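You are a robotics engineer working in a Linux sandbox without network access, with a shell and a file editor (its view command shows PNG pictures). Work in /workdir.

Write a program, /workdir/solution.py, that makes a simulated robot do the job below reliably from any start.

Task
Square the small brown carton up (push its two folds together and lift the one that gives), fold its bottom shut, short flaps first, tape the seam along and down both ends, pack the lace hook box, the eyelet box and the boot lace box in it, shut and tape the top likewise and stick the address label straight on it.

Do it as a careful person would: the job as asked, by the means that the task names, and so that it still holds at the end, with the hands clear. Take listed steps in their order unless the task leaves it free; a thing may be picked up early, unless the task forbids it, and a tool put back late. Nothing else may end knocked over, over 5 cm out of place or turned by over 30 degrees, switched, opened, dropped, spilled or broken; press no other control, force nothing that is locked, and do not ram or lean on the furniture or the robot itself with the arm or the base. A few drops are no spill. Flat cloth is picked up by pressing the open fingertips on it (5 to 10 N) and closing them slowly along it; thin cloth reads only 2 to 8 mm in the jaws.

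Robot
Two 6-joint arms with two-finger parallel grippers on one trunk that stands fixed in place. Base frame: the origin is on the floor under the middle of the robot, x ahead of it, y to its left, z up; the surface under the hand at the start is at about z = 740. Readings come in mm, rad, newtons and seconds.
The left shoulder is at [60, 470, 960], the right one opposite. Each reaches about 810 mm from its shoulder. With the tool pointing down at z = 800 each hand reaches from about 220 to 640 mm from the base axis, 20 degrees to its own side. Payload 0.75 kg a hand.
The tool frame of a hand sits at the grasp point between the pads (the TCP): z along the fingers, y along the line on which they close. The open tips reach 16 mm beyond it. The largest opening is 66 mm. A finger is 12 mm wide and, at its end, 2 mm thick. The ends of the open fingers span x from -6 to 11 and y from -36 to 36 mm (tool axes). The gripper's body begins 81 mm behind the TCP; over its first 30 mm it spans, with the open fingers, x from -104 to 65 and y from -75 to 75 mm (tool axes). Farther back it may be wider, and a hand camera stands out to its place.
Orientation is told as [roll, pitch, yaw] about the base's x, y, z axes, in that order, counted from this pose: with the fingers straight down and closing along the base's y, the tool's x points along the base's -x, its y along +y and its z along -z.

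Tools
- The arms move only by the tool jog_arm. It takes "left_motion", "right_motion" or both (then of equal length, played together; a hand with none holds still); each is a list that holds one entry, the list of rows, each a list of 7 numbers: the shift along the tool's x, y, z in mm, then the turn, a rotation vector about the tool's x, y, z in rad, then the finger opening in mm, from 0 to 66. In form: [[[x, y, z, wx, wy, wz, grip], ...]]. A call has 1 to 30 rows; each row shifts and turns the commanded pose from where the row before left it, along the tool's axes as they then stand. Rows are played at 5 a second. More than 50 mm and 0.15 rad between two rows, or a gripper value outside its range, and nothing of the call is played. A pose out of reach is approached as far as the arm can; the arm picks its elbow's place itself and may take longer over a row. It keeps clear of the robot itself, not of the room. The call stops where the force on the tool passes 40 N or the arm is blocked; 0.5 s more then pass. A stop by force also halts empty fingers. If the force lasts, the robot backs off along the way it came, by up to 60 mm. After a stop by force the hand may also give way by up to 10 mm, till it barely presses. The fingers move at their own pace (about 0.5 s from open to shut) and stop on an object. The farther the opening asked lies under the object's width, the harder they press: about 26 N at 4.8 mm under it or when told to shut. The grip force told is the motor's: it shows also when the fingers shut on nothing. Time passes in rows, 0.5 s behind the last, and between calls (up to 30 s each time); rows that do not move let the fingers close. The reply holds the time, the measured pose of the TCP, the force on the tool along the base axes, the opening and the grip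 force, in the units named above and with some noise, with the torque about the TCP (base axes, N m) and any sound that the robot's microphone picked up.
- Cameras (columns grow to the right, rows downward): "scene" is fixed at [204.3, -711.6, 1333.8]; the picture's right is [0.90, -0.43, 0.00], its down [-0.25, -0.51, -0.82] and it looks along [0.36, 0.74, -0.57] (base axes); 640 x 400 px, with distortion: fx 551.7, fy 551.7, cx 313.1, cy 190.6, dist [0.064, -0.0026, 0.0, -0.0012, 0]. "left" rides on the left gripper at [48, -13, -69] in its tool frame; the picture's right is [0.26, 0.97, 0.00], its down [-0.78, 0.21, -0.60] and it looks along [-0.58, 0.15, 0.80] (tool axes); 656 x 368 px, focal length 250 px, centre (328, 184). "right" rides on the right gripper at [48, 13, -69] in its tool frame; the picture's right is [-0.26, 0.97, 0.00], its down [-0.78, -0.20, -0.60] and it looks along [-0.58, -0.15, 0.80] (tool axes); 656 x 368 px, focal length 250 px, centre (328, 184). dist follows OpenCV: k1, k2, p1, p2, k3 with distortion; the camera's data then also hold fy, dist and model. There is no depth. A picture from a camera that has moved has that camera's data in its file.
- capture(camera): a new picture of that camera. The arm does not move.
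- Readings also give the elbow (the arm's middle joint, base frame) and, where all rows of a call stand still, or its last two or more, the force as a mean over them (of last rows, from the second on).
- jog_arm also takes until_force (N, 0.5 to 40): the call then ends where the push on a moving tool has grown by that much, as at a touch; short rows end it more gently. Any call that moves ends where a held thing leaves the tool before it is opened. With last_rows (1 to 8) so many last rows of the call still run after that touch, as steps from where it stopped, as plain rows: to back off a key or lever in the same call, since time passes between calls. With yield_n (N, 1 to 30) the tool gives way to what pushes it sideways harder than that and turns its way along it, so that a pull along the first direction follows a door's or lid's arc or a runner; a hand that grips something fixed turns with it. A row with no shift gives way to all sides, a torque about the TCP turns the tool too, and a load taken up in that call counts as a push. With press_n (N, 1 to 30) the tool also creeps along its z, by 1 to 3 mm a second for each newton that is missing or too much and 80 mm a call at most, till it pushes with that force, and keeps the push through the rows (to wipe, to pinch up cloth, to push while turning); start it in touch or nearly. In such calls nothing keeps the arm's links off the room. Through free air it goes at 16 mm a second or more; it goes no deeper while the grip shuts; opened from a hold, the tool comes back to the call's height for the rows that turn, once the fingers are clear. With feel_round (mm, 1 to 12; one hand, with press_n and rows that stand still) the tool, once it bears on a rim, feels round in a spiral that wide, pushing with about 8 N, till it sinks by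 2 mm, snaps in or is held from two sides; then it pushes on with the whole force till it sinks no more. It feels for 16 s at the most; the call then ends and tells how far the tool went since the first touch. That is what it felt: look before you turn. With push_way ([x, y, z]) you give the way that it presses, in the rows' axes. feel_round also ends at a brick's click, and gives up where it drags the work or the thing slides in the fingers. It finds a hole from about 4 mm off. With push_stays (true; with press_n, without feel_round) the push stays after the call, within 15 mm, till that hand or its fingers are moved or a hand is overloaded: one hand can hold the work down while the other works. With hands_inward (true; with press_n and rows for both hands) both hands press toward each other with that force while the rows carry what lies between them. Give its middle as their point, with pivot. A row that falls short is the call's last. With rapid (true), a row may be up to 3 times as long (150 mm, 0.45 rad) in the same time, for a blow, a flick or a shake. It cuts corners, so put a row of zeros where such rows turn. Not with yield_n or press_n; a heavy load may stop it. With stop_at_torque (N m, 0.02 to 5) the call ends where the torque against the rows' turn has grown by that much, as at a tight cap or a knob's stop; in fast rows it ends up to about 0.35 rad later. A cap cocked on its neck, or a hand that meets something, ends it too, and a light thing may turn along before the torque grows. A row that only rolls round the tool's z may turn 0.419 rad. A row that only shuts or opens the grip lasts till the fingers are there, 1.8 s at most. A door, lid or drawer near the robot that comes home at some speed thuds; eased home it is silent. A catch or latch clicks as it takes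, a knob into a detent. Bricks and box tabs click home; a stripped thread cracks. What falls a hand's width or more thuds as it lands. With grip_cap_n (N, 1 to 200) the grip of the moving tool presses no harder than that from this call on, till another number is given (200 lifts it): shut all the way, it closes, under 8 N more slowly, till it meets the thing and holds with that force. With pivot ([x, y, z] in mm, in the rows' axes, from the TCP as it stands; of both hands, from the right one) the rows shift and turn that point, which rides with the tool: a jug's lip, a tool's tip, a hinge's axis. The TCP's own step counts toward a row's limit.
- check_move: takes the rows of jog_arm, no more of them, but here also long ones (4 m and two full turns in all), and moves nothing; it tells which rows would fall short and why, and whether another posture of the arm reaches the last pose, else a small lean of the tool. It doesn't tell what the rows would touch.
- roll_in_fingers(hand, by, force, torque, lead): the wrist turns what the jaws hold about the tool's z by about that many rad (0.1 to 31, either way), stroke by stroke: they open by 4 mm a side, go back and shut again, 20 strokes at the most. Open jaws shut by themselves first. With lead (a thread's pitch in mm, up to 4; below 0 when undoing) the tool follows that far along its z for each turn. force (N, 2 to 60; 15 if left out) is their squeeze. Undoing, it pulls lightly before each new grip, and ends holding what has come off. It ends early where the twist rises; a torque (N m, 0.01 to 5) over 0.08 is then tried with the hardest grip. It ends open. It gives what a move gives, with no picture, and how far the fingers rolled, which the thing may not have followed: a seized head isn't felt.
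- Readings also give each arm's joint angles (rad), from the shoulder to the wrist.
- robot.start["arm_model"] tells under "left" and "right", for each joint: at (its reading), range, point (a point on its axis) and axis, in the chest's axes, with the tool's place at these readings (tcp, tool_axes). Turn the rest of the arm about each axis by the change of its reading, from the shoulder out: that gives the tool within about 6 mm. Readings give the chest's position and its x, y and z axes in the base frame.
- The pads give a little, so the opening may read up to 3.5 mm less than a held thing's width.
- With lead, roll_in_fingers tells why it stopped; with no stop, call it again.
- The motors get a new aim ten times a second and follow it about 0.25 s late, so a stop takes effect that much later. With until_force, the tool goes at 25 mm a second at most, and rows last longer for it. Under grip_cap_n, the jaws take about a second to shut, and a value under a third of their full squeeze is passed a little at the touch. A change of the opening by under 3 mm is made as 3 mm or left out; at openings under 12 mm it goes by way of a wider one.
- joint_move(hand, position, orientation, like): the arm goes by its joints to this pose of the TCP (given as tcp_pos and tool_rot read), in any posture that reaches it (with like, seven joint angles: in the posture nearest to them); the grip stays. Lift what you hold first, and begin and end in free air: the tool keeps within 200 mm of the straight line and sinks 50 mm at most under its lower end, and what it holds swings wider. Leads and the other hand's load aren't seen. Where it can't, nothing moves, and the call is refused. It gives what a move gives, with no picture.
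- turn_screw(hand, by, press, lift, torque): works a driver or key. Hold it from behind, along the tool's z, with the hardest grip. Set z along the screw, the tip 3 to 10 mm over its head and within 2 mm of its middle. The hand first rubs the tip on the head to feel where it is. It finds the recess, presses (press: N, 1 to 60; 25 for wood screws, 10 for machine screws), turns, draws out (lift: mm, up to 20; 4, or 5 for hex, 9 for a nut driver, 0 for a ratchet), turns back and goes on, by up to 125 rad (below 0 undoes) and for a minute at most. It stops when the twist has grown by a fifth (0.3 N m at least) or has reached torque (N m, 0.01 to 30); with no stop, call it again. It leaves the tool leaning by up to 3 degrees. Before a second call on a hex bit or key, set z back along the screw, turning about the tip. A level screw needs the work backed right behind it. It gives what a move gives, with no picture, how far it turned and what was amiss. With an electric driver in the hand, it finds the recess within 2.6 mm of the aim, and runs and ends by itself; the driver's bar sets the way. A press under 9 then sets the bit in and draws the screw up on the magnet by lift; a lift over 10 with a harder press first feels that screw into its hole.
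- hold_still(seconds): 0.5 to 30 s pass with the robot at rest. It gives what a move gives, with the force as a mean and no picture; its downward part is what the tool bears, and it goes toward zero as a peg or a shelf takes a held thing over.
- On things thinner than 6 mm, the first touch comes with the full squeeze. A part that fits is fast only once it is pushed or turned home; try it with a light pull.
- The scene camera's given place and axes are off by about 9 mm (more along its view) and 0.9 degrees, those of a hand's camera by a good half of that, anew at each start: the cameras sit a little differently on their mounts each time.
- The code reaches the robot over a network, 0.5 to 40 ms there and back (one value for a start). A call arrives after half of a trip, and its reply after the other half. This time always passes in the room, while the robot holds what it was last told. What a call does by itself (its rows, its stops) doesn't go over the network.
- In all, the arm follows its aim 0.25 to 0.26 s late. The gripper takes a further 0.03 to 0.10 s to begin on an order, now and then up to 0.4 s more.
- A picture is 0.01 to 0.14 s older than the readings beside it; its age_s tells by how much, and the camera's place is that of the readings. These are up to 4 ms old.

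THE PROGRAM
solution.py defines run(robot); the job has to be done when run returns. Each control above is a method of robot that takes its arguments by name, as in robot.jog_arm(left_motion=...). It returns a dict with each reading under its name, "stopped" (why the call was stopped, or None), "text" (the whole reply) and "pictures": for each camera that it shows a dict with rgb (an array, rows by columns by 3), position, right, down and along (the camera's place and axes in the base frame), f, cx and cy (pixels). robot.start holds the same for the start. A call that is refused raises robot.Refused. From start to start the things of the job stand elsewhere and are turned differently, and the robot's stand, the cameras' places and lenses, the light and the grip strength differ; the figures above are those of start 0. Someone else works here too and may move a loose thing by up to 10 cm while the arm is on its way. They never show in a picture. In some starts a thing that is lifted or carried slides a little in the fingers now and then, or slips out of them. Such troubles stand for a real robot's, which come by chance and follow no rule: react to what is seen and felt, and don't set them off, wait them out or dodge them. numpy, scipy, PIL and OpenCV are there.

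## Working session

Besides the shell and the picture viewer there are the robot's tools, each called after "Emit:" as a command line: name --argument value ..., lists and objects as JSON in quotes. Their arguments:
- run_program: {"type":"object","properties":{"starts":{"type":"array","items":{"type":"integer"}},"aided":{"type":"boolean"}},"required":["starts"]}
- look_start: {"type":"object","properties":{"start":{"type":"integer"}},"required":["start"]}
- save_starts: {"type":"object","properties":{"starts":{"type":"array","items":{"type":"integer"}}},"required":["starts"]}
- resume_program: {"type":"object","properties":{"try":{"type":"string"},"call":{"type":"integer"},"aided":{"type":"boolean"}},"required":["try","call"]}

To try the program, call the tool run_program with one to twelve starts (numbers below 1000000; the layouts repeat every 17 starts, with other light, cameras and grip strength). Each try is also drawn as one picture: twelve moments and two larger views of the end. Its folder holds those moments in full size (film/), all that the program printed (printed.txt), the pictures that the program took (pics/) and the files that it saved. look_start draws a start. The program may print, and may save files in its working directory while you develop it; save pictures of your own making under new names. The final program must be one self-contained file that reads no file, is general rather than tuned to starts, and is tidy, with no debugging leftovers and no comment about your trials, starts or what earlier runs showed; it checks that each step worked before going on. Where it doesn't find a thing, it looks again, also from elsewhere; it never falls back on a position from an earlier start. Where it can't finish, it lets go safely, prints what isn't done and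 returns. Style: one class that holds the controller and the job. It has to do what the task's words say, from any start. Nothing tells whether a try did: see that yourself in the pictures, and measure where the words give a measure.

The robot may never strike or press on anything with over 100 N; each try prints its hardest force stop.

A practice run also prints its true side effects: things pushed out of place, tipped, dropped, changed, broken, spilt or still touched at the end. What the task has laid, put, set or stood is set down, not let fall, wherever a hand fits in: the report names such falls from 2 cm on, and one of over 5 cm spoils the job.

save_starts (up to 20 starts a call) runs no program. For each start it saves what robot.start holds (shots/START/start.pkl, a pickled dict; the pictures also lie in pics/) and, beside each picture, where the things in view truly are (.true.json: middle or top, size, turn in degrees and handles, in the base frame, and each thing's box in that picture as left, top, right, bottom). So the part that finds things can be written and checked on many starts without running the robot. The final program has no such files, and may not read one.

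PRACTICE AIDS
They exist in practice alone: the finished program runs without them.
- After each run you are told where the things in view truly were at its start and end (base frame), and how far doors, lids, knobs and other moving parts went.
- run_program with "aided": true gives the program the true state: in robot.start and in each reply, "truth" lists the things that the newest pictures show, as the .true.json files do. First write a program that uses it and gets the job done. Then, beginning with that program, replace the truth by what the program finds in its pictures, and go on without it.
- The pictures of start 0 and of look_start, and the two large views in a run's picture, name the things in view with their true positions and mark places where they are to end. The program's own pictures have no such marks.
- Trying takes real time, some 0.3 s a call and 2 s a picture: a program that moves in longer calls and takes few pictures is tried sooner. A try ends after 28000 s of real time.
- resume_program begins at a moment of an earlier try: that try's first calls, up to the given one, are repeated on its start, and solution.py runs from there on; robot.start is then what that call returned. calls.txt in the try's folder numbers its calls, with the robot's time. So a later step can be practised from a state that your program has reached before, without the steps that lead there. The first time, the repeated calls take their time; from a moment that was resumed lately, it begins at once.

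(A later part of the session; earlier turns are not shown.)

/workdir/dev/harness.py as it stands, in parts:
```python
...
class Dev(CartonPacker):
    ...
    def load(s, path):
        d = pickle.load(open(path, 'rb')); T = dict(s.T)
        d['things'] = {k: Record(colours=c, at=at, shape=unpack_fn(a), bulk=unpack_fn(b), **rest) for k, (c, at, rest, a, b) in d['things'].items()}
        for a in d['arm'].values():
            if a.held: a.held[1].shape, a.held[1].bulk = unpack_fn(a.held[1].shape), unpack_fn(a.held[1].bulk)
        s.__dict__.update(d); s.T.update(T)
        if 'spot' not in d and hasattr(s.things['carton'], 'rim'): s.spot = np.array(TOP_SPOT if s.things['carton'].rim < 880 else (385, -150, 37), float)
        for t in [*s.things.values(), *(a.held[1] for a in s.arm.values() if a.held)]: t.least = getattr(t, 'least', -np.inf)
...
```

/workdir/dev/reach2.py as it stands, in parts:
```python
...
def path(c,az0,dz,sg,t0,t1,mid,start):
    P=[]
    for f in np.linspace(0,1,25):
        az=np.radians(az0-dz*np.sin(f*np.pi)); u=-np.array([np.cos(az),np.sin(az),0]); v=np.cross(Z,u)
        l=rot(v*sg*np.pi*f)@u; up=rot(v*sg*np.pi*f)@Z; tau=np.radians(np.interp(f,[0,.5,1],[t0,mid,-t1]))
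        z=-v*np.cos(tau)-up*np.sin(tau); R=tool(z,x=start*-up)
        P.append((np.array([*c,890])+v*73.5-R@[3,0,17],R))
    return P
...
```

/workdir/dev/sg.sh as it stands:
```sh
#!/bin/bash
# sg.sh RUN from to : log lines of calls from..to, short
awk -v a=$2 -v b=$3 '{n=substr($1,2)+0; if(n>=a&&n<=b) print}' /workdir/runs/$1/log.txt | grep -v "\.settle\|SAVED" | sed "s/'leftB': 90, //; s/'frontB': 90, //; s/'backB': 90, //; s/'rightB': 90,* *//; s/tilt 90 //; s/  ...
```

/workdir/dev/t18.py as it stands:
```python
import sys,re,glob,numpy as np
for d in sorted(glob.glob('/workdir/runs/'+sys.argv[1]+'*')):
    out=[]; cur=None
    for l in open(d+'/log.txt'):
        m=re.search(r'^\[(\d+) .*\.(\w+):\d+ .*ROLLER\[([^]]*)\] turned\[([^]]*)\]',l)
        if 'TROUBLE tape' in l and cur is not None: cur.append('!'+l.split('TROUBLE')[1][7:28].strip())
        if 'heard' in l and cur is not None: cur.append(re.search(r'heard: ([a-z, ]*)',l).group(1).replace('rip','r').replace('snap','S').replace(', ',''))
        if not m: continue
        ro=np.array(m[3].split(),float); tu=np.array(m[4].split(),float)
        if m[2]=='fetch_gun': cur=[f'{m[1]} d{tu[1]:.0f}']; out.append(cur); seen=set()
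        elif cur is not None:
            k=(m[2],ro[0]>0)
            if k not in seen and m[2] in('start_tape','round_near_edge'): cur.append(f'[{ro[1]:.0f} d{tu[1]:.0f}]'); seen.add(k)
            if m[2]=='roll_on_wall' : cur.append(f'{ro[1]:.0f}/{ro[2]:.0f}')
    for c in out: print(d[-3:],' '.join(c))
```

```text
truly, at the end (base frame, mm): address label middle [394.0, -217.0, 845.0], turned 138.0 degrees; edge fence middle [543.0, 502.0, 769.0], turned -180.0 degrees; striker plate middle [543.0, 564.0, 765.0], turned -180.0 degrees; plate board middle [543.0, 568.0, 750.0], turned -90.0 degrees; red tape gun middle [475.0, -583.0, 769.0], turned -11.0 degrees; small brown carton left wall middle [319.0, -287.0, 792.0], turned to 87.8 degrees (shut 90.0, open 0.0); small brown carton left top flap middle [345.0, -263.0, 838.0], turned to 91.3 degrees (shut 90.0, open 0.0)
truly, parts that move: small brown carton back wall turns from 90 (shut) to 0 (open) degrees: 178 at the start, 45 to 178 on the way, 92.2 at the end; small brown carton back top flap turns from 90 (shut) to 0 (open) degrees: 0 at the start, -2 to 90.4 on the way, 90.2 at the end; small brown carton right wall turns from 90 (shut) to 0 (open) degrees: 2 at the start, 2 to 135 on the way, 87.8 at the end; small brown carton back bottom flap turns from 90 (shut) to 0 (open) degrees: 0 at the start, -19 to 90.5 on the way, 90 at the end; small brown carton front top flap turns from 90 (shut) to 0 (open) degrees: 0 at the start, -2.8 to 90.5 on the way, 90.4 at the end; small brown carton left wall turns from 90 (shut) to 0 (open) degrees: 2 at the start, 2 to 135 on the way, 87.8 at the end; small brown carton left top flap turns from 90 (shut) to 0 (open) degrees: 0 at the start, 0 to 156.2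 on the way, 91.3 at the end; small brown carton front bottom flap turns from 90 (shut) to 0 (open) degrees: 0 at the start, 0 to 90.5 on the way, 90.2 at the end
Trouble in tape1: the move was stopped (stopped in row 10 (right hand): the held thing left the tool; the commanded pose is now the measured one).

start 221: the program ran to its end; ended at 1718 s after 852 calls; force stops 0; side effects: none; picture: runs/100_start221/film.png
truly, at the start (base frame, mm): small brown carton middle [475.0, -49.0, 742.0], turned -81.0 degrees; lace hook box middle [338.0, 154.0, 766.0], turned 86.0 degrees; small brown carton inside top [431.0, -57.0, 813.0], turned -81.0 degrees; eyelet box middle [344.0, 241.0, 765.0], turned 86.0 degrees; boot lace box middle [351.0, 325.0, 764.0], turned 86.0 degrees; address label middle [514.0, 203.0, 815.0], turned -82.0 degrees; goods board middle [344.0, 239.0, 744.0], turned 86.0 degrees; small brown carton left bottom flap middle [389.0, -33.0, 748.0], turned to 0.0 degrees (shut 90.0, open 0.0); small brown carton front bottom flap middle [390.0, -63.0, 742.0], turned to 0.0 degrees (shut 90.0, open 0.0); label feeder middle [539.0, 206.0, 777.0], turned -82.0 degrees; small brown carton back bottom flap middle [413.0, -202.0, 751.0], turned to 0.0 degrees (shut 90.0, open 0.0); small brown carton left wall middle [470.0, -20.0, 748.0], turned to 2.0 degrees (shut 90.0, open 0.0); small brown carton back wall middle [498.0, -187.0, 751.0], turned to 178.0 degrees (shut 90.0, open 0.0); small brown carton left top flap middle [552.0, -6.0, 748.0], turned to 0.0 degrees (shut 90.0, open 0.0); small brown carton front top flap middle [560.0, -35.0, 742.0], turned to 0.0 degrees (shut 90.0, open 0.0); small brown carton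 back top flap middle [583.0, -173.0, 751.0], turned to 0.0 degrees (shut 90.0, open 0.0)
truly, at the end (base frame, mm): address label middle [362.0, -181.0, 845.0], turned 137.0 degrees; orange t-shirt middle [456.0, -848.0, 784.0], its own corners (two of the hem, then the upper outer ends) [[550.0, -839.0, 744.0], [446.0, -867.0, 742.0], [537.0, -719.0, 752.0], [525.0, -907.0, 741.0]], the middle of its top edge [346.0, -815.0, 744.0], 12% lying open; edge fence middle [543.0, 602.0, 769.0], turned -180.0 degrees; striker plate middle [543.0, 664.0, 765.0], turned -180.0 degrees; goods board middle [344.0, 239.0, 744.0], turned 86.0 degrees
truly, parts that move: small brown carton left bottom flap turns from 90 (shut) to 0 (open) degrees: 0 at the start, 0 to 155.1 on the way, 89.9 at the end; small brown carton front bottom flap turns from 90 (shut) to 0 (open) degrees: 0 at the start, 0 to 90.6 on the way, 90 at the end; small brown carton back bottom flap turns from 90 (shut) to 0 (open) degrees: 0 at the start, -13.2 to 90.7 on the way, 90 at the end; small brown carton left wall turns from 90 (shut) to 0 (open) degrees: 2 at the start, 2 to 135 on the way, 88.1 at the end; small brown carton back wall turns from 90 (shut) to 0 (open) degrees: 178 at the start, 45 to 178 on the way, 91.9 at the end; small brown carton left top flap turns from 90 (shut) to 0 (open) degrees: 0 at the start, 0 to 142.9 on the way, 91.7 at the end; small brown carton front top flap turns from 90 (shut) to 0 (open) degrees: 0 at the start, -2.4 to 90.7 on the way, 90.4 at the end; small brown carton back top flap turns from 90 (shut) to 0 (open) degrees: 0 at the start, -2.2 to 90.7 on the way, 90.4 at the end

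start 222: the program ran to its end; ended at 1660 s after 830 calls; force stops 0; side effects: none; picture: runs/100_start222/film.png
truly, at the start (base frame, mm): small brown carton middle [366.0, -154.0, 742.0], turned -81.0 degrees; lace hook box middle [353.0, 269.0, 766.0], turned -95.0 degrees; small brown carton inside top [322.0, -161.0, 813.0], turned -81.0 degrees; eyelet box middle [346.0, 183.0, 765.0], turned -95.0 degrees; boot lace box middle [338.0, 99.0, 764.0], turned -95.0 degrees; address label middle [506.0, 170.0, 815.0], turned -81.0 degrees; goods board middle [346.0, 185.0, 744.0], turned -95.0 degrees; label feeder middle [532.0, 174.0, 777.0], turned -81.0 degrees; small brown carton left bottom flap middle [280.0, -137.0, 748.0], turned to 0.0 degrees (shut 90.0, open 0.0); small brown carton front bottom flap middle [281.0, -167.0, 742.0], turned to 0.0 degrees (shut 90.0, open 0.0); small brown carton left wall middle [362.0, -125.0, 748.0], turned to 2.0 degrees (shut 90.0, open 0.0); small brown carton left top flap middle [443.0, -112.0, 748.0], turned to 0.0 degrees (shut 90.0, open 0.0); small brown carton back bottom flap middle [302.0, -306.0, 751.0], turned to 0.0 degrees (shut 90.0, open 0.0); small brown carton front top flap middle [452.0, -141.0, 742.0], turned to 0.0 degrees (shut 90.0, open 0.0); small brown carton back wall middle [388.0, -293.0, 751.0], turned to 178.0 degrees (shut 90.0, open 0.0); small brown carton back top flap middle [473.0, -280.0, 751.0], turned to 0.0 degrees (shut 90.0, open 0.0)
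truly, at the end (base frame, mm): small brown carton middle [312.0, -159.0, 792.0], turned 49.0 degrees; address label middle [361.0, -194.0, 845.0], turned 139.0 degrees; edge fence middle [543.0, 602.0, 769.0], turned -180.0 degrees; orange t-shirt middle [465.0, -846.0, 782.0], its own corners (two of the hem, then the upper outer ends) [[552.0, -839.0, 743.0], [445.0, -867.0, 742.0], [537.0, -719.0, 752.0], [525.0, -907.0, 741.0]], the middle of its top edge [345.0, -815.0, 744.0], 12% lying open; striker plate middle [543.0, 664.0, 765.0], turned -180.0 degrees; plate board middle [543.0, 668.0, 750.0], turned -90.0 degrees
truly, parts that move: small brown carton left bottom flap turns from 90 (shut) to 0 (open) degrees: 0 at the start, 0 to 154.2 on the way, 89.9 at the end; small brown carton front bottom flap turns from 90 (shut) to 0 (open) degrees: 0 at the start, 0 to 90.5 on the way, 90 at the end; small brown carton left wall turns from 90 (shut) to 0 (open) degrees: 2 at the start, 2 to 135 on the way, 87.2 at the end; small brown carton left top flap turns from 90 (shut) to 0 (open) degrees: 0 at the start, 0 to 152.6 on the way, 92.5 at the end; small brown carton back bottom flap turns from 90 (shut) to 0 (open) degrees: 0 at the start, -18.7 to 90.7 on the way, 90 at the end; small brown carton front top flap turns from 90 (shut) to 0 (open) degrees: 0 at the start, -2.5 to 90.5 on the way, 90.2 at the end; small brown carton back wall turns from 90 (shut) to 0 (open) degrees: 178 at the start, 45 to 178 on the way, 92.8 at the end; small brown carton back top flap turns from 90 (shut) to 0 (open) degrees: 0 at the start, -1.7 to 90.6 on the way, 90.1 at the end
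```

```bash
cd /workdir; grep -H TROUBLE runs/100_start*/log.txt | sed 's/runs\///; s/\/log.txt:/ /; s/TROUBLE //; s/the move was stopped/STOP/; s/; the commanded.*one//; s/(the readings are from after the stop)//' | cut -c1-200 | awk '{k=$1; c[k]++; if(c[k]<=3) print}'; python3 dev/t18.py 100 | grep -v " d-\?[0-9]*$" | cut -c1-330
```

```text
100_start211 [337 758s] turn there is no free place for the carton @turn_over>free_spot
100_start211 [569 1202s] pack2 STOP (stopped in row 3 (right hand): the force on the tool passed its limit at 48 N ) @pack>move
100_start211 [595 1252s] pack2 KeyError('boot lace box')Traceback (most recent call last):
100_start212 [463 980s] pack1 STOP (stopped in row 5 (right hand): the held thing left the tool) @pack>pick>nudge>move
100_start212 [520 1098s] pack1 the fingers missed the eyelet box @pack>pick
100_start212 [698 1442s] crease2 the fingers missed the short flap @crease_short_flaps>fold_short_flap
100_start213 [123 294s] square there is no room for the left hand @square_up>reach_for>prepare
100_start213 [856 1644s] tape2 the tape did not stick @shut_and_tape>finish_tape>roll_on_wall
100_start214 [320 711s] tape1 STOP (stopped in row 16 (right hand): the held thing left the tool) @shut_and_tape>return_gun>travel
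100_start214 [384 822s] tape1 the tape gun was not found @shut_and_tape>inspect>refresh>find
100_start214 [446 932s] tape1 the tape gun was not found @shut_and_tape>inspect>refresh>find
100_start217 [457 1017s] pack0 STOP (stopped in row 6 (right hand): the held thing left the tool) @pack>prepare>travel
100_start217 [903 1768s] tape2 the tape does not run along the seam and down both ends in one piece @shut_and_tape
100_start217 [1057 2016s] tape2 the tape did not stick @shut_and_tape>finish_tape>touch_wall>roll_on_wall
100_start219 [687 1417s] tape2 STOP (stopped in row 9 (right hand): the held thing left the tool) @shut_and_tape>return_gun
100_start220 [340 794s] tape1 STOP (stopped in row 10 (right hand): the held thing left the tool) @shut_and_tape>return_gun
211 278 d2 [7 d2] 10/-40 9/-38 r 5/-38 r 3/-10 r rr r rr r [12 d1] r 12/-23 r 12/-50 S
212 261 d2 [9 d2] 11/-50 r 10/-44 r -1/-18 r rr rr rr r [4 d0] 3/-22 6/-23 5/-24 r 3/-24 r 2/-52 S
212 830 d1 [-1 d1] r 2/-48 rr -8/-12 r rr rr rr r [-7 d-1] -6/-19 -8/-17 -10/-18 r -8/-19 r -14/-50 rS
213 361 d-2 [-16 d-2] -17/-53 -17/-47 -17/-48 -15/-47 -17/-41 -19/-39 -16/-50 -4/-53 r -4/-42 r 0/-22 r rr rr r rr r [-3 d-4] -3/-27 0/-26 -0/-27 r 0/-27 r -4/-49 S -6/-55
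213 752 d-2 [-20 d-2] -18/-51 -18/-48 -18/-48 -18/-45 -21/-39 -21/-38 -22/-53 -9/-53 r -8/-42 r rr -12/-19 r rr rr rr r [-10 d-5] -13/-29 -16/-30 -16/-31 -30/-27 -33/-27 -36/-26 -34/-41 -21/-41 -27/-25 -23/-41 -48/-42 -53/-25 -51/-41 -65/-42 -74/-24 -68/-41 -5/-42 r -15/-24 S -18/-33 -18/-33 -20/-33 -26/-45 -8/-72 -10/-70 12/-71
214 273 d-0 [-3 d0] 1/-45 r -3/-42 r r -8/-12 r rrr r rr r [-9 d-2] -10/-20 -8/-19 -8/-19 r -10/-20 r -15/-53 -16/-52 -12/-73 1/-73 r 0/-51 S thud !the move was stopped !the tape gun was not !the tape gun was not !the tape gun was not !the tape gun was not
215 291 d3 [7 d3] 9/-46 9/-40 9/-40 10/-40 r -6/-39 r -6/-18 r rr rr r rr [8 d1] 7/-18 r 8/-19 r 5/-50 S
215 654 d-0 [-3 d-0] r -4/-46 r r -5/-10 r rrr r rr r [-10 d-1] -10/-18 -12/-19 r -11/-19 r -16/-49 S
216 273 d2 [11 d3] 14/-44 r 14/-42 r 2/-12 r rrr r rr r [14 d2] 13/-30 r 15/-30 r 13/-60 S
216 651 d2 [7 d1] r 4/-45 r 6/-11 r rr rr r rr [1 d-0] 2/-21 r 0/-23 r -0/-52 SrS
217 307 d-2 [-12 d-1] r -11/-53 r -12/-22 r rr r rr r [-11 d-0] -4/-25 r -5/-27 r -7/-51 S
217 759 d-1 [-14 d-2] -14/-45 -17/-42 -16/-43 -15/-42 -18/-34 -18/-33 -19/-46 -5/-46 r -6/-35 r -11/-14 r rr S r S r S r [-14 d-9] -16/-20 -17/-19 -17/-21 -30/-18 -38/-15 -38/-17 -35/-27 -20/-28 -27/-16 -22/-26 -47/-27 S -54/-17 -51/-26 -67/-29 -73/-18 -58/-31 6/-30 r -2/-22 -3/-24 -3/-24 -1/-24 S -5/-33 -2/-43 -3/-44 1/-45 1/-4
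217 956 d-2 [-13 d-2] -13/-48 -15/-45 -15/-46 -15/-44 -18/-38 -20/-36 -17/-50 -4/-50 r -7/-40 rr -10/-17 r rr S [-78 d-22] -79/6 -81/11 -80/15 -81/20 -83/24 -85/31 -80/-9 -65/-10 -69/27 -67/-8 -91/-12 -98/25 -95/-10 -108/-10 -114/25 -108/-10 -48/-10 -55/26 -52/-8 -81/-11 -87/36 -80/-12 -66/-12 -74/36 -68/-11 -93/-12 -98/36 !the 
217 1127 d-2 [-16 d-2] r -14/-44 r -11/-8 r rrr r r rr [-3 d-4] 2/-26 r 2/-27 rSr -2/-56 S
218 271 d1 [0 d1] 1/-45 1/-40 r 1/-41 r r -3/-13 r rr rr rr r [-6 d-1] -6/-30 r -6/-31 r -11/-59 S
218 613 d1 [1 d1] r 1/-46 r 1/-14 r rr rr r rr [-7 d-1] -7/-24 -8/-24 r -8/-26 rSr -13/-54 S
219 279 d2 [5 d2] r 3/-42 r -3/-10 r rrr r rr r [7 d1] r 8/-25 r 8/-51 S
219 647 d3 [10 d3] r 12/-40 r 15/-1 r rrr r rr r [6 d2] 6/-21 4/-23 r 5/-22 r 5/-53 SrSrSrSr !the move was stopped
220 306 d-0 [-4 d0] r -5/-46 r -6/-15 r rrr r r rr [-7 d-1] r -9/-28 r -5/-57 S !the move was stopped
220 700 d-1 [-11 d-1] r -9/-44 r r -6/-11 r rr rr rr rr [-10 d-2] r -9/-26 rSr -12/-56 S
221 321 d1 [-4 d0] r -9/-40 r -9/-8 r rr rr r rr [-6 d0] r -7/-16 r -9/-47 S
221 720 d2 [-12 d-1] r -10/-51 r -9/-14 r rr rr r rr [8 d-1] r 13/-23 r 12/-52 SrS
222 317 d-1 [-13 d-1] r -11/-41 r -13/-8 r rr r rr r [6 d-1] 6/-22 5/-22 r 4/-22 r 3/-52 S
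222 699 d-1 [-12 d-1] r -11/-44 r r -14/-9 r rrr r rr r [4 d-2] 1/-20 1/-20 r 3/-19 r -4/-50 S
```

```bash
cd /workdir; python3 - <<'E'
import pickle,glob,sys
sys.path.insert(0,'.')
n=0
for d in sorted(glob.glob('runs/*_start*'))[::-1]:
    try: S=pickle.load(open(d+'/shots.pkl','rb'))
    except Exception as e: continue
    for i,x in enumerate(S):
        w=x['reply'].get('right_width',66)
        if x['cam']=='right' and 18<w<25 and x['reply'].get('right_grasp_force',0)>15: print(d,i,x['n'],w); n+=1; break
    if n>12: break
E
W=230 dev/sg.sh 100_start217 756 759; W=230 dev/sg.sh 100_start217 768 781
```

```text
runs/097_start181 137 917 21.5
runs/096_start153 16 801 21.8
runs/094_start142 0 240 23.4
runs/089_start8 54 241 21.8
runs/089_start7 47 184 21.8
runs/089_start4 48 184 22.0
runs/089_start32 52 219 21.8
runs/089_start27 44 185 21.6
runs/089_start26 51 214 21.8
runs/089_start23 97 337 21.6
runs/089_start20 61 251 21.8
runs/089_start19 49 193 21.6
runs/089_start16 57 247 21.6
[757 1572s] .fingers:519 L tip[339.5 -229.1 849.7] m[1.9 -0 2.1] F[2 -4 23] R tip[430.4 -498.9 753.2] m[0.9 -0.4 -0.6] F[-2 -1 -1] w21.6 g31.6 
[758 1573s] .fetch_gun:1557 L tip[339.6 -229.1 849.7] m[1.9 0.1 2.1] F[2 -5 22] R tip[638.4 -522.9 797.2] m[-0 1 1.2] F[4 1 -18] w21.6 g31.9 ROLLER[-94.3 -424.5 -40.7] turned[-1.3 -1.4 0.3] axle[0.1 57.3] 
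[759 1577s] .fetch_gun:1558 L tip[339.8 -228.9 849.7] m[2.1 0.3 2.1] F[0 -3 22] R tip[578 -602.4 822.8] m[1.4 -4.3 2.2] F[2 -1 -15] w21.6 g32.1 ROLLER[-200.1 -428.7 -21.7] turned[-0.2 -0.8 -0.1] axle[-53.8 13.9] 
[759 1577s] choose right (78, -45) room 14 [31 17 74 36 79 57] 0.0s
[768 1594s] .roll_on_wall:1623 L tip[340 -228.6 849.7] m[2.3 0.5 2.2] F[1 -1 23] R tip[428.2 -116.7 803.7] m[1.7 -2.4 1.9] F[-14 -7 -10] w22.8 g32.0 ROLLER[114.9 -15.9 -43.3] turned[-1.3 -1.5 5.2] axle[2.2 2 ] 
[769 1596s] .roll_on_wall:1623 L tip[340 -228.6 849.7] m[2.3 0.5 2.2] F[0 -1 22] R tip[425.6 -118.3 804.8] m[1.5 -0.8 0.3] F[-13 -7 -12] w23.2 g32.1 ROLLER[115.7 -15.3 -42.3] turned[-1.2 -1.6 6.1] axle[2.2 2 ] 
[770 1597s] .roll_on_wall:1623 L tip[340 -228.6 849.7] m[2.3 0.5 2.2] F[0 -1 23] R tip[423.7 -120.6 812.7] m[2.1 0.1 1.6] F[-13 -6 -13] w23.6 g32.0 ROLLER[117.3 -18 -34.3] turned[-3.1 -2.3 7.1] axle[4.5 3 ] 
[771 1598s] .roll_on_wall:1623 L tip[340 -228.6 849.7] m[2.3 0.5 2.2] F[0 -0 23] R tip[418.3 -125.1 814.9] m[-0.9 -1.1 1.4] F[-14 -6 -14] w24.0 g32.2 ROLLER[117.2 -17.7 -32.6] turned[-4.7 -3.1 7.5] axle[6.4 3.9] TRUE [360.6 -188.8
[772 1599s] .roll_on_wall:1623 L tip[340 -228.6 849.7] m[2.3 0.5 2.2] F[0 -0 24] R tip[439.4 -99.2 801.7] m[0.8 -1.1 -0.3] F[20 14 0] w21.6 g31.7 ROLLER[124 -18.7 -46.5] turned[-1.3 -2.9 0.9] axle[2.8 3.2] 
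[773 1600s] .roll_on_wall:1623 L tip[340 -228.6 849.7] m[2.3 0.5 2.2] F[0 0 24] R tip[429.3 -90 802.3] m[1 0.3 0.3] F[19 13 -0] w21.6 g32.1 ROLLER[123.5 -4.8 -45.5] turned[-1.4 -2.9 0.6] axle[3 3] 
[774 1601s] !! jog_arm [heard: rip] [-1.8 -0.5 23.4] [-12.1 -6.4 -12.3]
[774 1601s] .roll_on_wall:1623 L tip[340.1 -228.5 849.7] m[2.4 0.6 2.2] F[-2 -0 23] R tip[409.8 -114.7 814.8] m[-0.6 -0.7 1.6] F[-12 -6 -12] w23.2 g31.7 ROLLER[117.3 -6.4 -34.8] turned[-2.8 -3.4 6.9] axle[4.9 4 ] 
[775 1602s] .touch_wall:1632 L tip[340 -228.6 849.7] m[2.4 0.5 2.2] F[1 -0 22] R tip[401.5 -115 814.9] m[-1.7 -1.4 1.3] F[-12 -7 -12] w23.8 g32.2 ROLLER[117.7 -9.3 -33.8] turned[-9.7 -5 7.6] axle[11.3 6.2] 
[776 1604s] !! jog_arm [heard: rip] [0.1 0.3 22.6] [20.5 19.1 0.3]
[776 1604s] .roll_on_wall:1623 L tip[340 -228.6 849.7] m[2.4 0.5 2.2] F[0 0 23] R tip[393.7 -115.3 830.8] m[-4.7 -5.4 -4.3] F[20 19 0] w24.4 g32.0 ROLLER[118.3 -11 -13.5] turned[-13.3 -6.7 8.5] axle[13.2 9 ] 
[777 1606s] .start_tape:1649 L tip[340 -228.6 849.7] m[2.4 0.5 2.2] F[-0 -1 23] R tip[417.5 -85.1 836.7] m[0.8 0.4 -1.3] F[16 12 0] w21.6 g31.8 ROLLER[121.7 -6 -12.9] turned[-4.4 -5.1 0.2] axle[4.7 6 ] 
[778 1607s] .start_tape:1649 L tip[340 -228.4 849.7] m[2.3 0.7 2.1] F[-1 -2 23] R tip[420.3 -85.8 876.6] m[3.5 -0.2 3.6] F[-14 -10 -11] w21.6 g32.1 ROLLER[123.2 -7.1 27.1] turned[-3.4 -4.9 0.3] axle[3.7 5.9] 
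[779 1609s] .start_tape:1651 L tip[340 -228.4 849.7] m[2.3 0.7 2.1] F[1 -1 23] R tip[399 -114.3 871.7] m[1.9 0.8 -1.3] F[15 11 2] w21.6 g31.8 ROLLER[86.4 -9.4 22.1] turned[-3.3 -5.1 0.1] axle[3.6 6.1] 
[780 1610s] .roll_on_top:1619 L tip[339.9 -228.4 849.5] m[2.3 0.7 1.9] F[0 -0 23] R tip[395.7 -120.3 860.5] m[2.3 -0.4 2.4] F[3 2 18] w21.6 g31.9 ROLLER[77.9 -14.1 11.6] turned[-4.3 -5.8 -0.5] axle[4.5 7 ] 
[781 1611s] .roll_on_top:1619 L tip[339.9 -228.4 849.5] m[2.2 0.7 1.9] F[-1 3 22] R tip[395.1 -119.9 860.3] m[2.3 0.8 2.3] F[-9 -6 7] w21.6 g32.1 ROLLER[78.8 -13.7 11.5] turned[-3.3 -6 -0.1] axle[3.6 7 ] TRUE [360.6 -188.8 792 ] 5
```

```bash
cd /workdir; W=260 dev/sg.sh 100_start214 312 322; echo; W=260 dev/sg.sh 100_start219 677 700; echo; W=260 dev/sg.sh 100_start220 335 341
```

```text
[312 696s] .roll_on_wall:1623 L tip[349.3 -149.9 917.5] m[-2.9 -1 2.4] F[-2 2 24] R tip[288.2 -258.7 864.5] m[1.2 3.2 2 ] F[-10 0 -10] w24.5 g21.4 ROLLER[-143.9 -12.5 -72.9] turned[11.7 -5 -8.5] axle[-10.2 -5.1] 
[313 697s] .roll_on_wall:1623 L tip[349.3 -149.8 917.5] m[-2.9 -0.9 2.4] F[-1 2 23] R tip[280.4 -248.4 863.9] m[0.3 2.6 1.4] F[6 -7 1] w24.5 g21.1 ROLLER[-143.1 0.7 -72.7] turned[11.6 -4.8 -8.2] axle[-9.7 -5 ] 
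[314 698s] !! jog_arm [heard: rip] [-1.2 1 23.1] [4.3 -3.3 0.7]
[314 698s] .roll_on_wall:1623 L tip[349.3 -149.8 917.5] m[-2.9 -0.9 2.4] F[-1 1 23] R tip[301.3 -233.7 891.7] m[3.8 4.8 8.6] F[4 -3 1] w24.8 g20.8 ROLLER[-116.2 0.1 -50.8] turned[12 -5.4 -8.8] axle[-9.5 -6 ] 
[315 700s] !! jog_arm [heard: snap] [-1.6 1.7 24 ] [-16.3 -10.7 -7.3]
[315 700s] .finish_tape:1686 L tip[349.3 -149.8 917.4] m[-2.9 -0.9 2.3] F[-2 2 24] R tip[300.5 -225.4 888.8] m[4 6.4 9.1] F[-16 -11 -7] w25.9 g21.0 ROLLER[-120.7 3.2 -51.6] turned[15.4 -6.5 -9.9] axle[-13.3 -6 ] TRUE [376 -193.9 861 ] -146.0 W 87.9 {leftB: 95,
[316 701s] .finish_tape:1688 L tip[349.4 -149.8 917.5] m[-2.8 -0.9 2.4] F[-1 2 24] R tip[267.2 -250.4 868.5] m[0.2 2.5 -1 ] F[5 3 -12] w24.4 g20.5 ROLLER[-158.7 2.4 -64.1] turned[11.3 -5.3 -8.3] axle[-10.2 -3 ] TRUE [377 -193.9 861 ] -146.0 W 87.9 {leftB: 95, 
[317 703s] .finish_tape:1688 L tip[349.4 -149.7 917.5] m[-2.8 -0.8 2.4] F[-2 2 24] R tip[266.6 -251.3 957.2] m[-0.4 1.5 -2.3] F[-5 2 -14] w24.3 g21.1 ROLLER[-157.7 2.3 25.1] turned[11.5 -5.2 -7.7] axle[-10.4 -3 ] 
[318 704s] .finish_tape:1689 L tip[351 -148.5 922.6] m[-1.2 0.4 -4.5] F[-0 3 -9] ROLLER[-159.7 1.6 24.7] turned[11.8 -5.2 -8.4] axle[-10.7 -3 ] TRUE [377 -193.9 861 ] -146.0 W 87.9 {leftB: 94, rightB: 93}
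[320 711s] !! jog_arm [heard: thud, stopped in row 16 (right hand): the held thing left the tool; the commanded pose is now the measured one] [3 -9.1 3.8] [0.8 2.7 -2.3]
[320 711s] TROUBLE tape1 the move was stopped (stopped in row 16 (right hand): the held thing left the tool; the commanded pose is now the measured one) @shut_and_tape>return_gun>travel

[677 1394s] .touch_wall:1632 L tip[313.6 -159 848.6] m[-2.5 0.5 1 ] F[1 -3 24] R tip[301.8 -267.2 842.5] m[2.6 1.7 0.5] F[-3 -6 -1] w22.9 g33.4 ROLLER[-115.5 5.6 -23.3] turned[0 1.8 -6.7] axle[2.2 -1 ] 
[678 1396s] !! jog_arm [heard: rip] [2 -2.9 25.6] [-3.3 -6.3 3.9]
[678 1396s] .roll_on_wall:1623 L tip[313.5 -159 848.6] m[-2.7 0.5 1 ] F[2 -3 26] R tip[302.9 -266.9 814.1] m[3.7 2 2.1] F[-3 -6 4] w23.2 g32.9 ROLLER[-116.8 5.3 -52.6] turned[1.5 1.5 -7.3] axle[0.9 -1.9] 
[679 1398s] !! jog_arm [heard: snap, rip, snap, rip, snap, rip, snap, rip] [0.8 -2.8 24.2] [-8.2 -13.2 -10.5]
[679 1398s] .finish_tape:1686 L tip[313.4 -159 848.6] m[-2.8 0.6 1 ] F[1 -3 24] R tip[303.4 -265 810 ] m[2.5 1.8 1.2] F[-8 -13 -10] w23.2 g32.9 ROLLER[-118.1 7.1 -52.2] turned[0.7 1.6 -6.9] axle[0.6 -1 ] TRUE [351.3 -187.8 792 ] 52.0 W 87.6 {leftT: 90, frontT:
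[680 1400s] .finish_tape:1686 L tip[313.3 -159 848.6] m[-2.9 0.6 1 ] F[1 -2 25] R tip[303.6 -262.4 807.3] m[1.7 3.1 1.4] F[-17 -13 -4] w23.6 g33.0 ROLLER[-122.6 7.8 -52.4] turned[2.4 1 -7.4] axle[-1 -2] TRUE [353.3 -185.8 792 ] 52.0 W 87.6 {leftT: 90, frontT: 
[681 1402s] .finish_tape:1686 L tip[313.3 -158.9 848.6] m[-2.9 0.6 1 ] F[1 -2 24] R tip[305.5 -259.9 805.4] m[2.8 4.5 2.6] F[-15 -14 -3] w23.6 g32.6 ROLLER[-126.3 8.2 -51.2] turned[2.5 1.4 -7.4] axle[-1.1 -1.9] TRUE [356.4 -181.7 792 ] 52.0 W 87.5 {leftT: 90, 
[682 1404s] .finish_tape:1688 L tip[313.3 -158.9 848.6] m[-2.9 0.6 1 ] F[0 -1 25] R tip[282.6 -287.4 803 ] m[1.4 4.6 1 ] F[10 -2 -5] w22.9 g33.0 ROLLER[-157.4 10.5 -57.9] turned[1 1.8 -7 ] axle[0.4 -2 ] 
[683 1406s] .finish_tape:1688 L tip[313.2 -158.9 848.6] m[-3 0.6 1 ] F[-0 -0 25] R tip[283.4 -288 893.6] m[2.2 4 1.6] F[0 -1 -12] w22.9 g32.9 ROLLER[-156.5 10.3 33.4] turned[1.3 1.7 -6.8] axle[-0.3 -2.1] 
[684 1407s] .finish_tape:1689 L tip[311.8 -157.1 856.3] m[-4.4 2.4 -3.3] F[1 -2 -6] ROLLER[-155.9 9.5 33.4] turned[1.2 1.7 -6.8] axle[-0.3 -2.1] 
[687 1417s] !! jog_arm [stopped in row 9 (right hand): the held thing left the tool; the commanded pose is now the measured one] [1 -3.2 1.2] [0.6 1 -5.2]
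[687 1417s] .return_gun:1701 R tip[548.9 -702.5 822.2] m[0 0 0] F[1 1 -5] ROLLER[-260.8 -418.9 -76.5] turned[-45.7 -13.7 -8 ] axle[-0 57.3] 
[687 1417s] TROUBLE tape2 the move was stopped (stopped in row 9 (right hand): the held thing left the tool; the commanded pose is now the measured one) @shut_and_tape>return_gun
[691 1425s] .fingers:519 L tip[313.6 -158.5 972.7] m[0 0.2 -0.4] F[0 -1 1] 
[697 1438s] .fingers:519 L tip[380.7 469.7 1097.5] m[-0.4 -0.3 -2.2] F[8 -0 2] 

[335 778s] .finish_tape:1688 L tip[362 -153.7 917.5] m[-1.6 -1.1 2.4] F[-0 -3 26] R tip[280.7 -267 865.7] m[-0.5 1.1 -3.8] F[3 4 -12] w23.4 g32.9 ROLLER[-154.9 -4.7 -65.6] turned[3.5 -1.4 -7.4] axle[-3.6 -1 ] 
[336 781s] .finish_tape:1688 L tip[362 -153.6 917.5] m[-1.6 -1 2.4] F[-1 -2 25] R tip[282.8 -268 954.1] m[1.6 0.1 -5.4] F[-5 -0 -14] w23.4 g32.7 ROLLER[-152.1 -6.6 23.8] turned[2.7 -1.2 -6.8] axle[-3.2 -1 ] 
[337 782s] .finish_tape:1689 L tip[363.3 -151.3 923.7] m[-0.3 1.3 -3.4] F[-0 3 -7] ROLLER[-151.6 -5.7 23.8] turned[2.9 -1.3 -6.6] axle[-3.2 -1 ] TRUE [388.8 -199.2 861 ] -148.0 W 87.9 {backT: 3, leftB: 93, rightB: 93}
[340 794s] !! jog_arm [stopped in row 10 (right hand): the held thing left the tool; the commanded pose is now the measured one] [2.5 -3.4 1.6] [0.7 -0.7 -0.4]
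[340 794s] .return_gun:1701 R tip[562.5 -716.3 823 ] m[0 0 0] F[1 -1 -0] ROLLER[-49.9 -422.5 -145.5] turned[-41.4 -0.9 15.4] axle[-0 57.3] 
[340 794s] TROUBLE tape1 the move was stopped (stopped in row 10 (right hand): the held thing left the tool; the commanded pose is now the measured one) @shut_and_tape>return_gun
```

```bash
cd /workdir; wc -l src/*.py; W=230 dev/sg.sh 100_start211 555 590
```

```text
   345 src/10_head.py
   366 src/20_motion.py
   216 src/30_vision.py
   149 src/40_survey.py
   296 src/50_square.py
   431 src/60_shut.py
   226 src/70_pack.py
    60 src/80_job.py
     4 src/90_run.py
  2093 total
[555 1182s] .pick:1825 R tip[327.8 -4.3 823.4] m[1 -0.6 -3.4] F[1 -1 -8] w42.5 g32.6 
[555 1182s] choose right 1 room 84 [41 9 97 9 63 -40] 0.0s
[561 1193s] .pack:1905 R tip[367.7 -160 893.7] m[0.3 1 8.4] F[1 1 8] w42.7 g33.1 
[562 1196s] .pack:1906 R tip[343.4 -167 891.9] m[-0.6 2.8 6.6] F[-7 -6 1] w42.5 g33.4 TRUE [330.5 -147.8 792 ] 73.0 tilt 85 W 87.3 {frontT: -4}
[565 1199s] .pack:1908 R tip[346.6 -174.6 834.9] m[5.1 -1.5 9.7] F[1 -1 20] w42.5 g33.4 TRUE [329.5 -146.8 792 ] 73.0 W 87.3 {frontT: -4, backT: -2}
[569 1202s] !! jog_arm [stopped in row 3 (right hand): the force on the tool passed its limit at 48 N (the readings are from after the stop); the commanded pose is now the measured one] [4.1 0.3 4.4] [1.7 -0.1 3.7]
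[569 1202s] .pack:1910 R tip[341.5 -169.6 827.3] m[0 0 0] F[2 -0 4] w42.4 g32.6 TRUE [330.2 -145 792 ] 72.0 W 87.3 {frontT: -9, backT: 6}
[569 1202s] TROUBLE pack2 the move was stopped (stopped in row 3 (right hand): the force on the tool passed its limit at 48 N (the readings are from after the stop); the commanded pose is now the measured one) @pack>move
[575 1216s] !! jog_arm [stopped in row 4 (right hand): the force on the tool passed its limit at 45 N (the readings are from after the stop); the commanded pose is now the measured one] [-0.6 0.5 -0.6] [-3.9 -6.6 -0.2]
[575 1216s] .set_down:508 R tip[329.7 7.7 829.4] m[0 0 0] F[-4 -7 -0] w42.5 g33.4 TRUE [321.2 -160 792 ] 72.0 W 87.3 {rightT: 5}
[576 1218s] .fingers:519 L tip[378.9 472.6 1098.9] m[0 0 0] F[0 0 0] 
[583 1228s] !! jog_arm [stopped in row 4 (right hand): the force on the tool passed its limit at 47 N (the readings are from after the stop); the commanded pose is now the measured one] [3.1 1.1 4 ] [0.4 1.7 1.2]
[583 1228s] .set_down:508 R tip[330.8 8.8 829.7] m[0 0 0] F[0 2 1] w42.5 g32.6 TRUE [321.5 -159.8 792 ] 73.0 W 87.3 {rightT: 5}
[584 1229s] .fingers:519 L tip[380.7 470.6 1099.1] m[0.1 0.1 -0.1] F[2 -0 3] 
```

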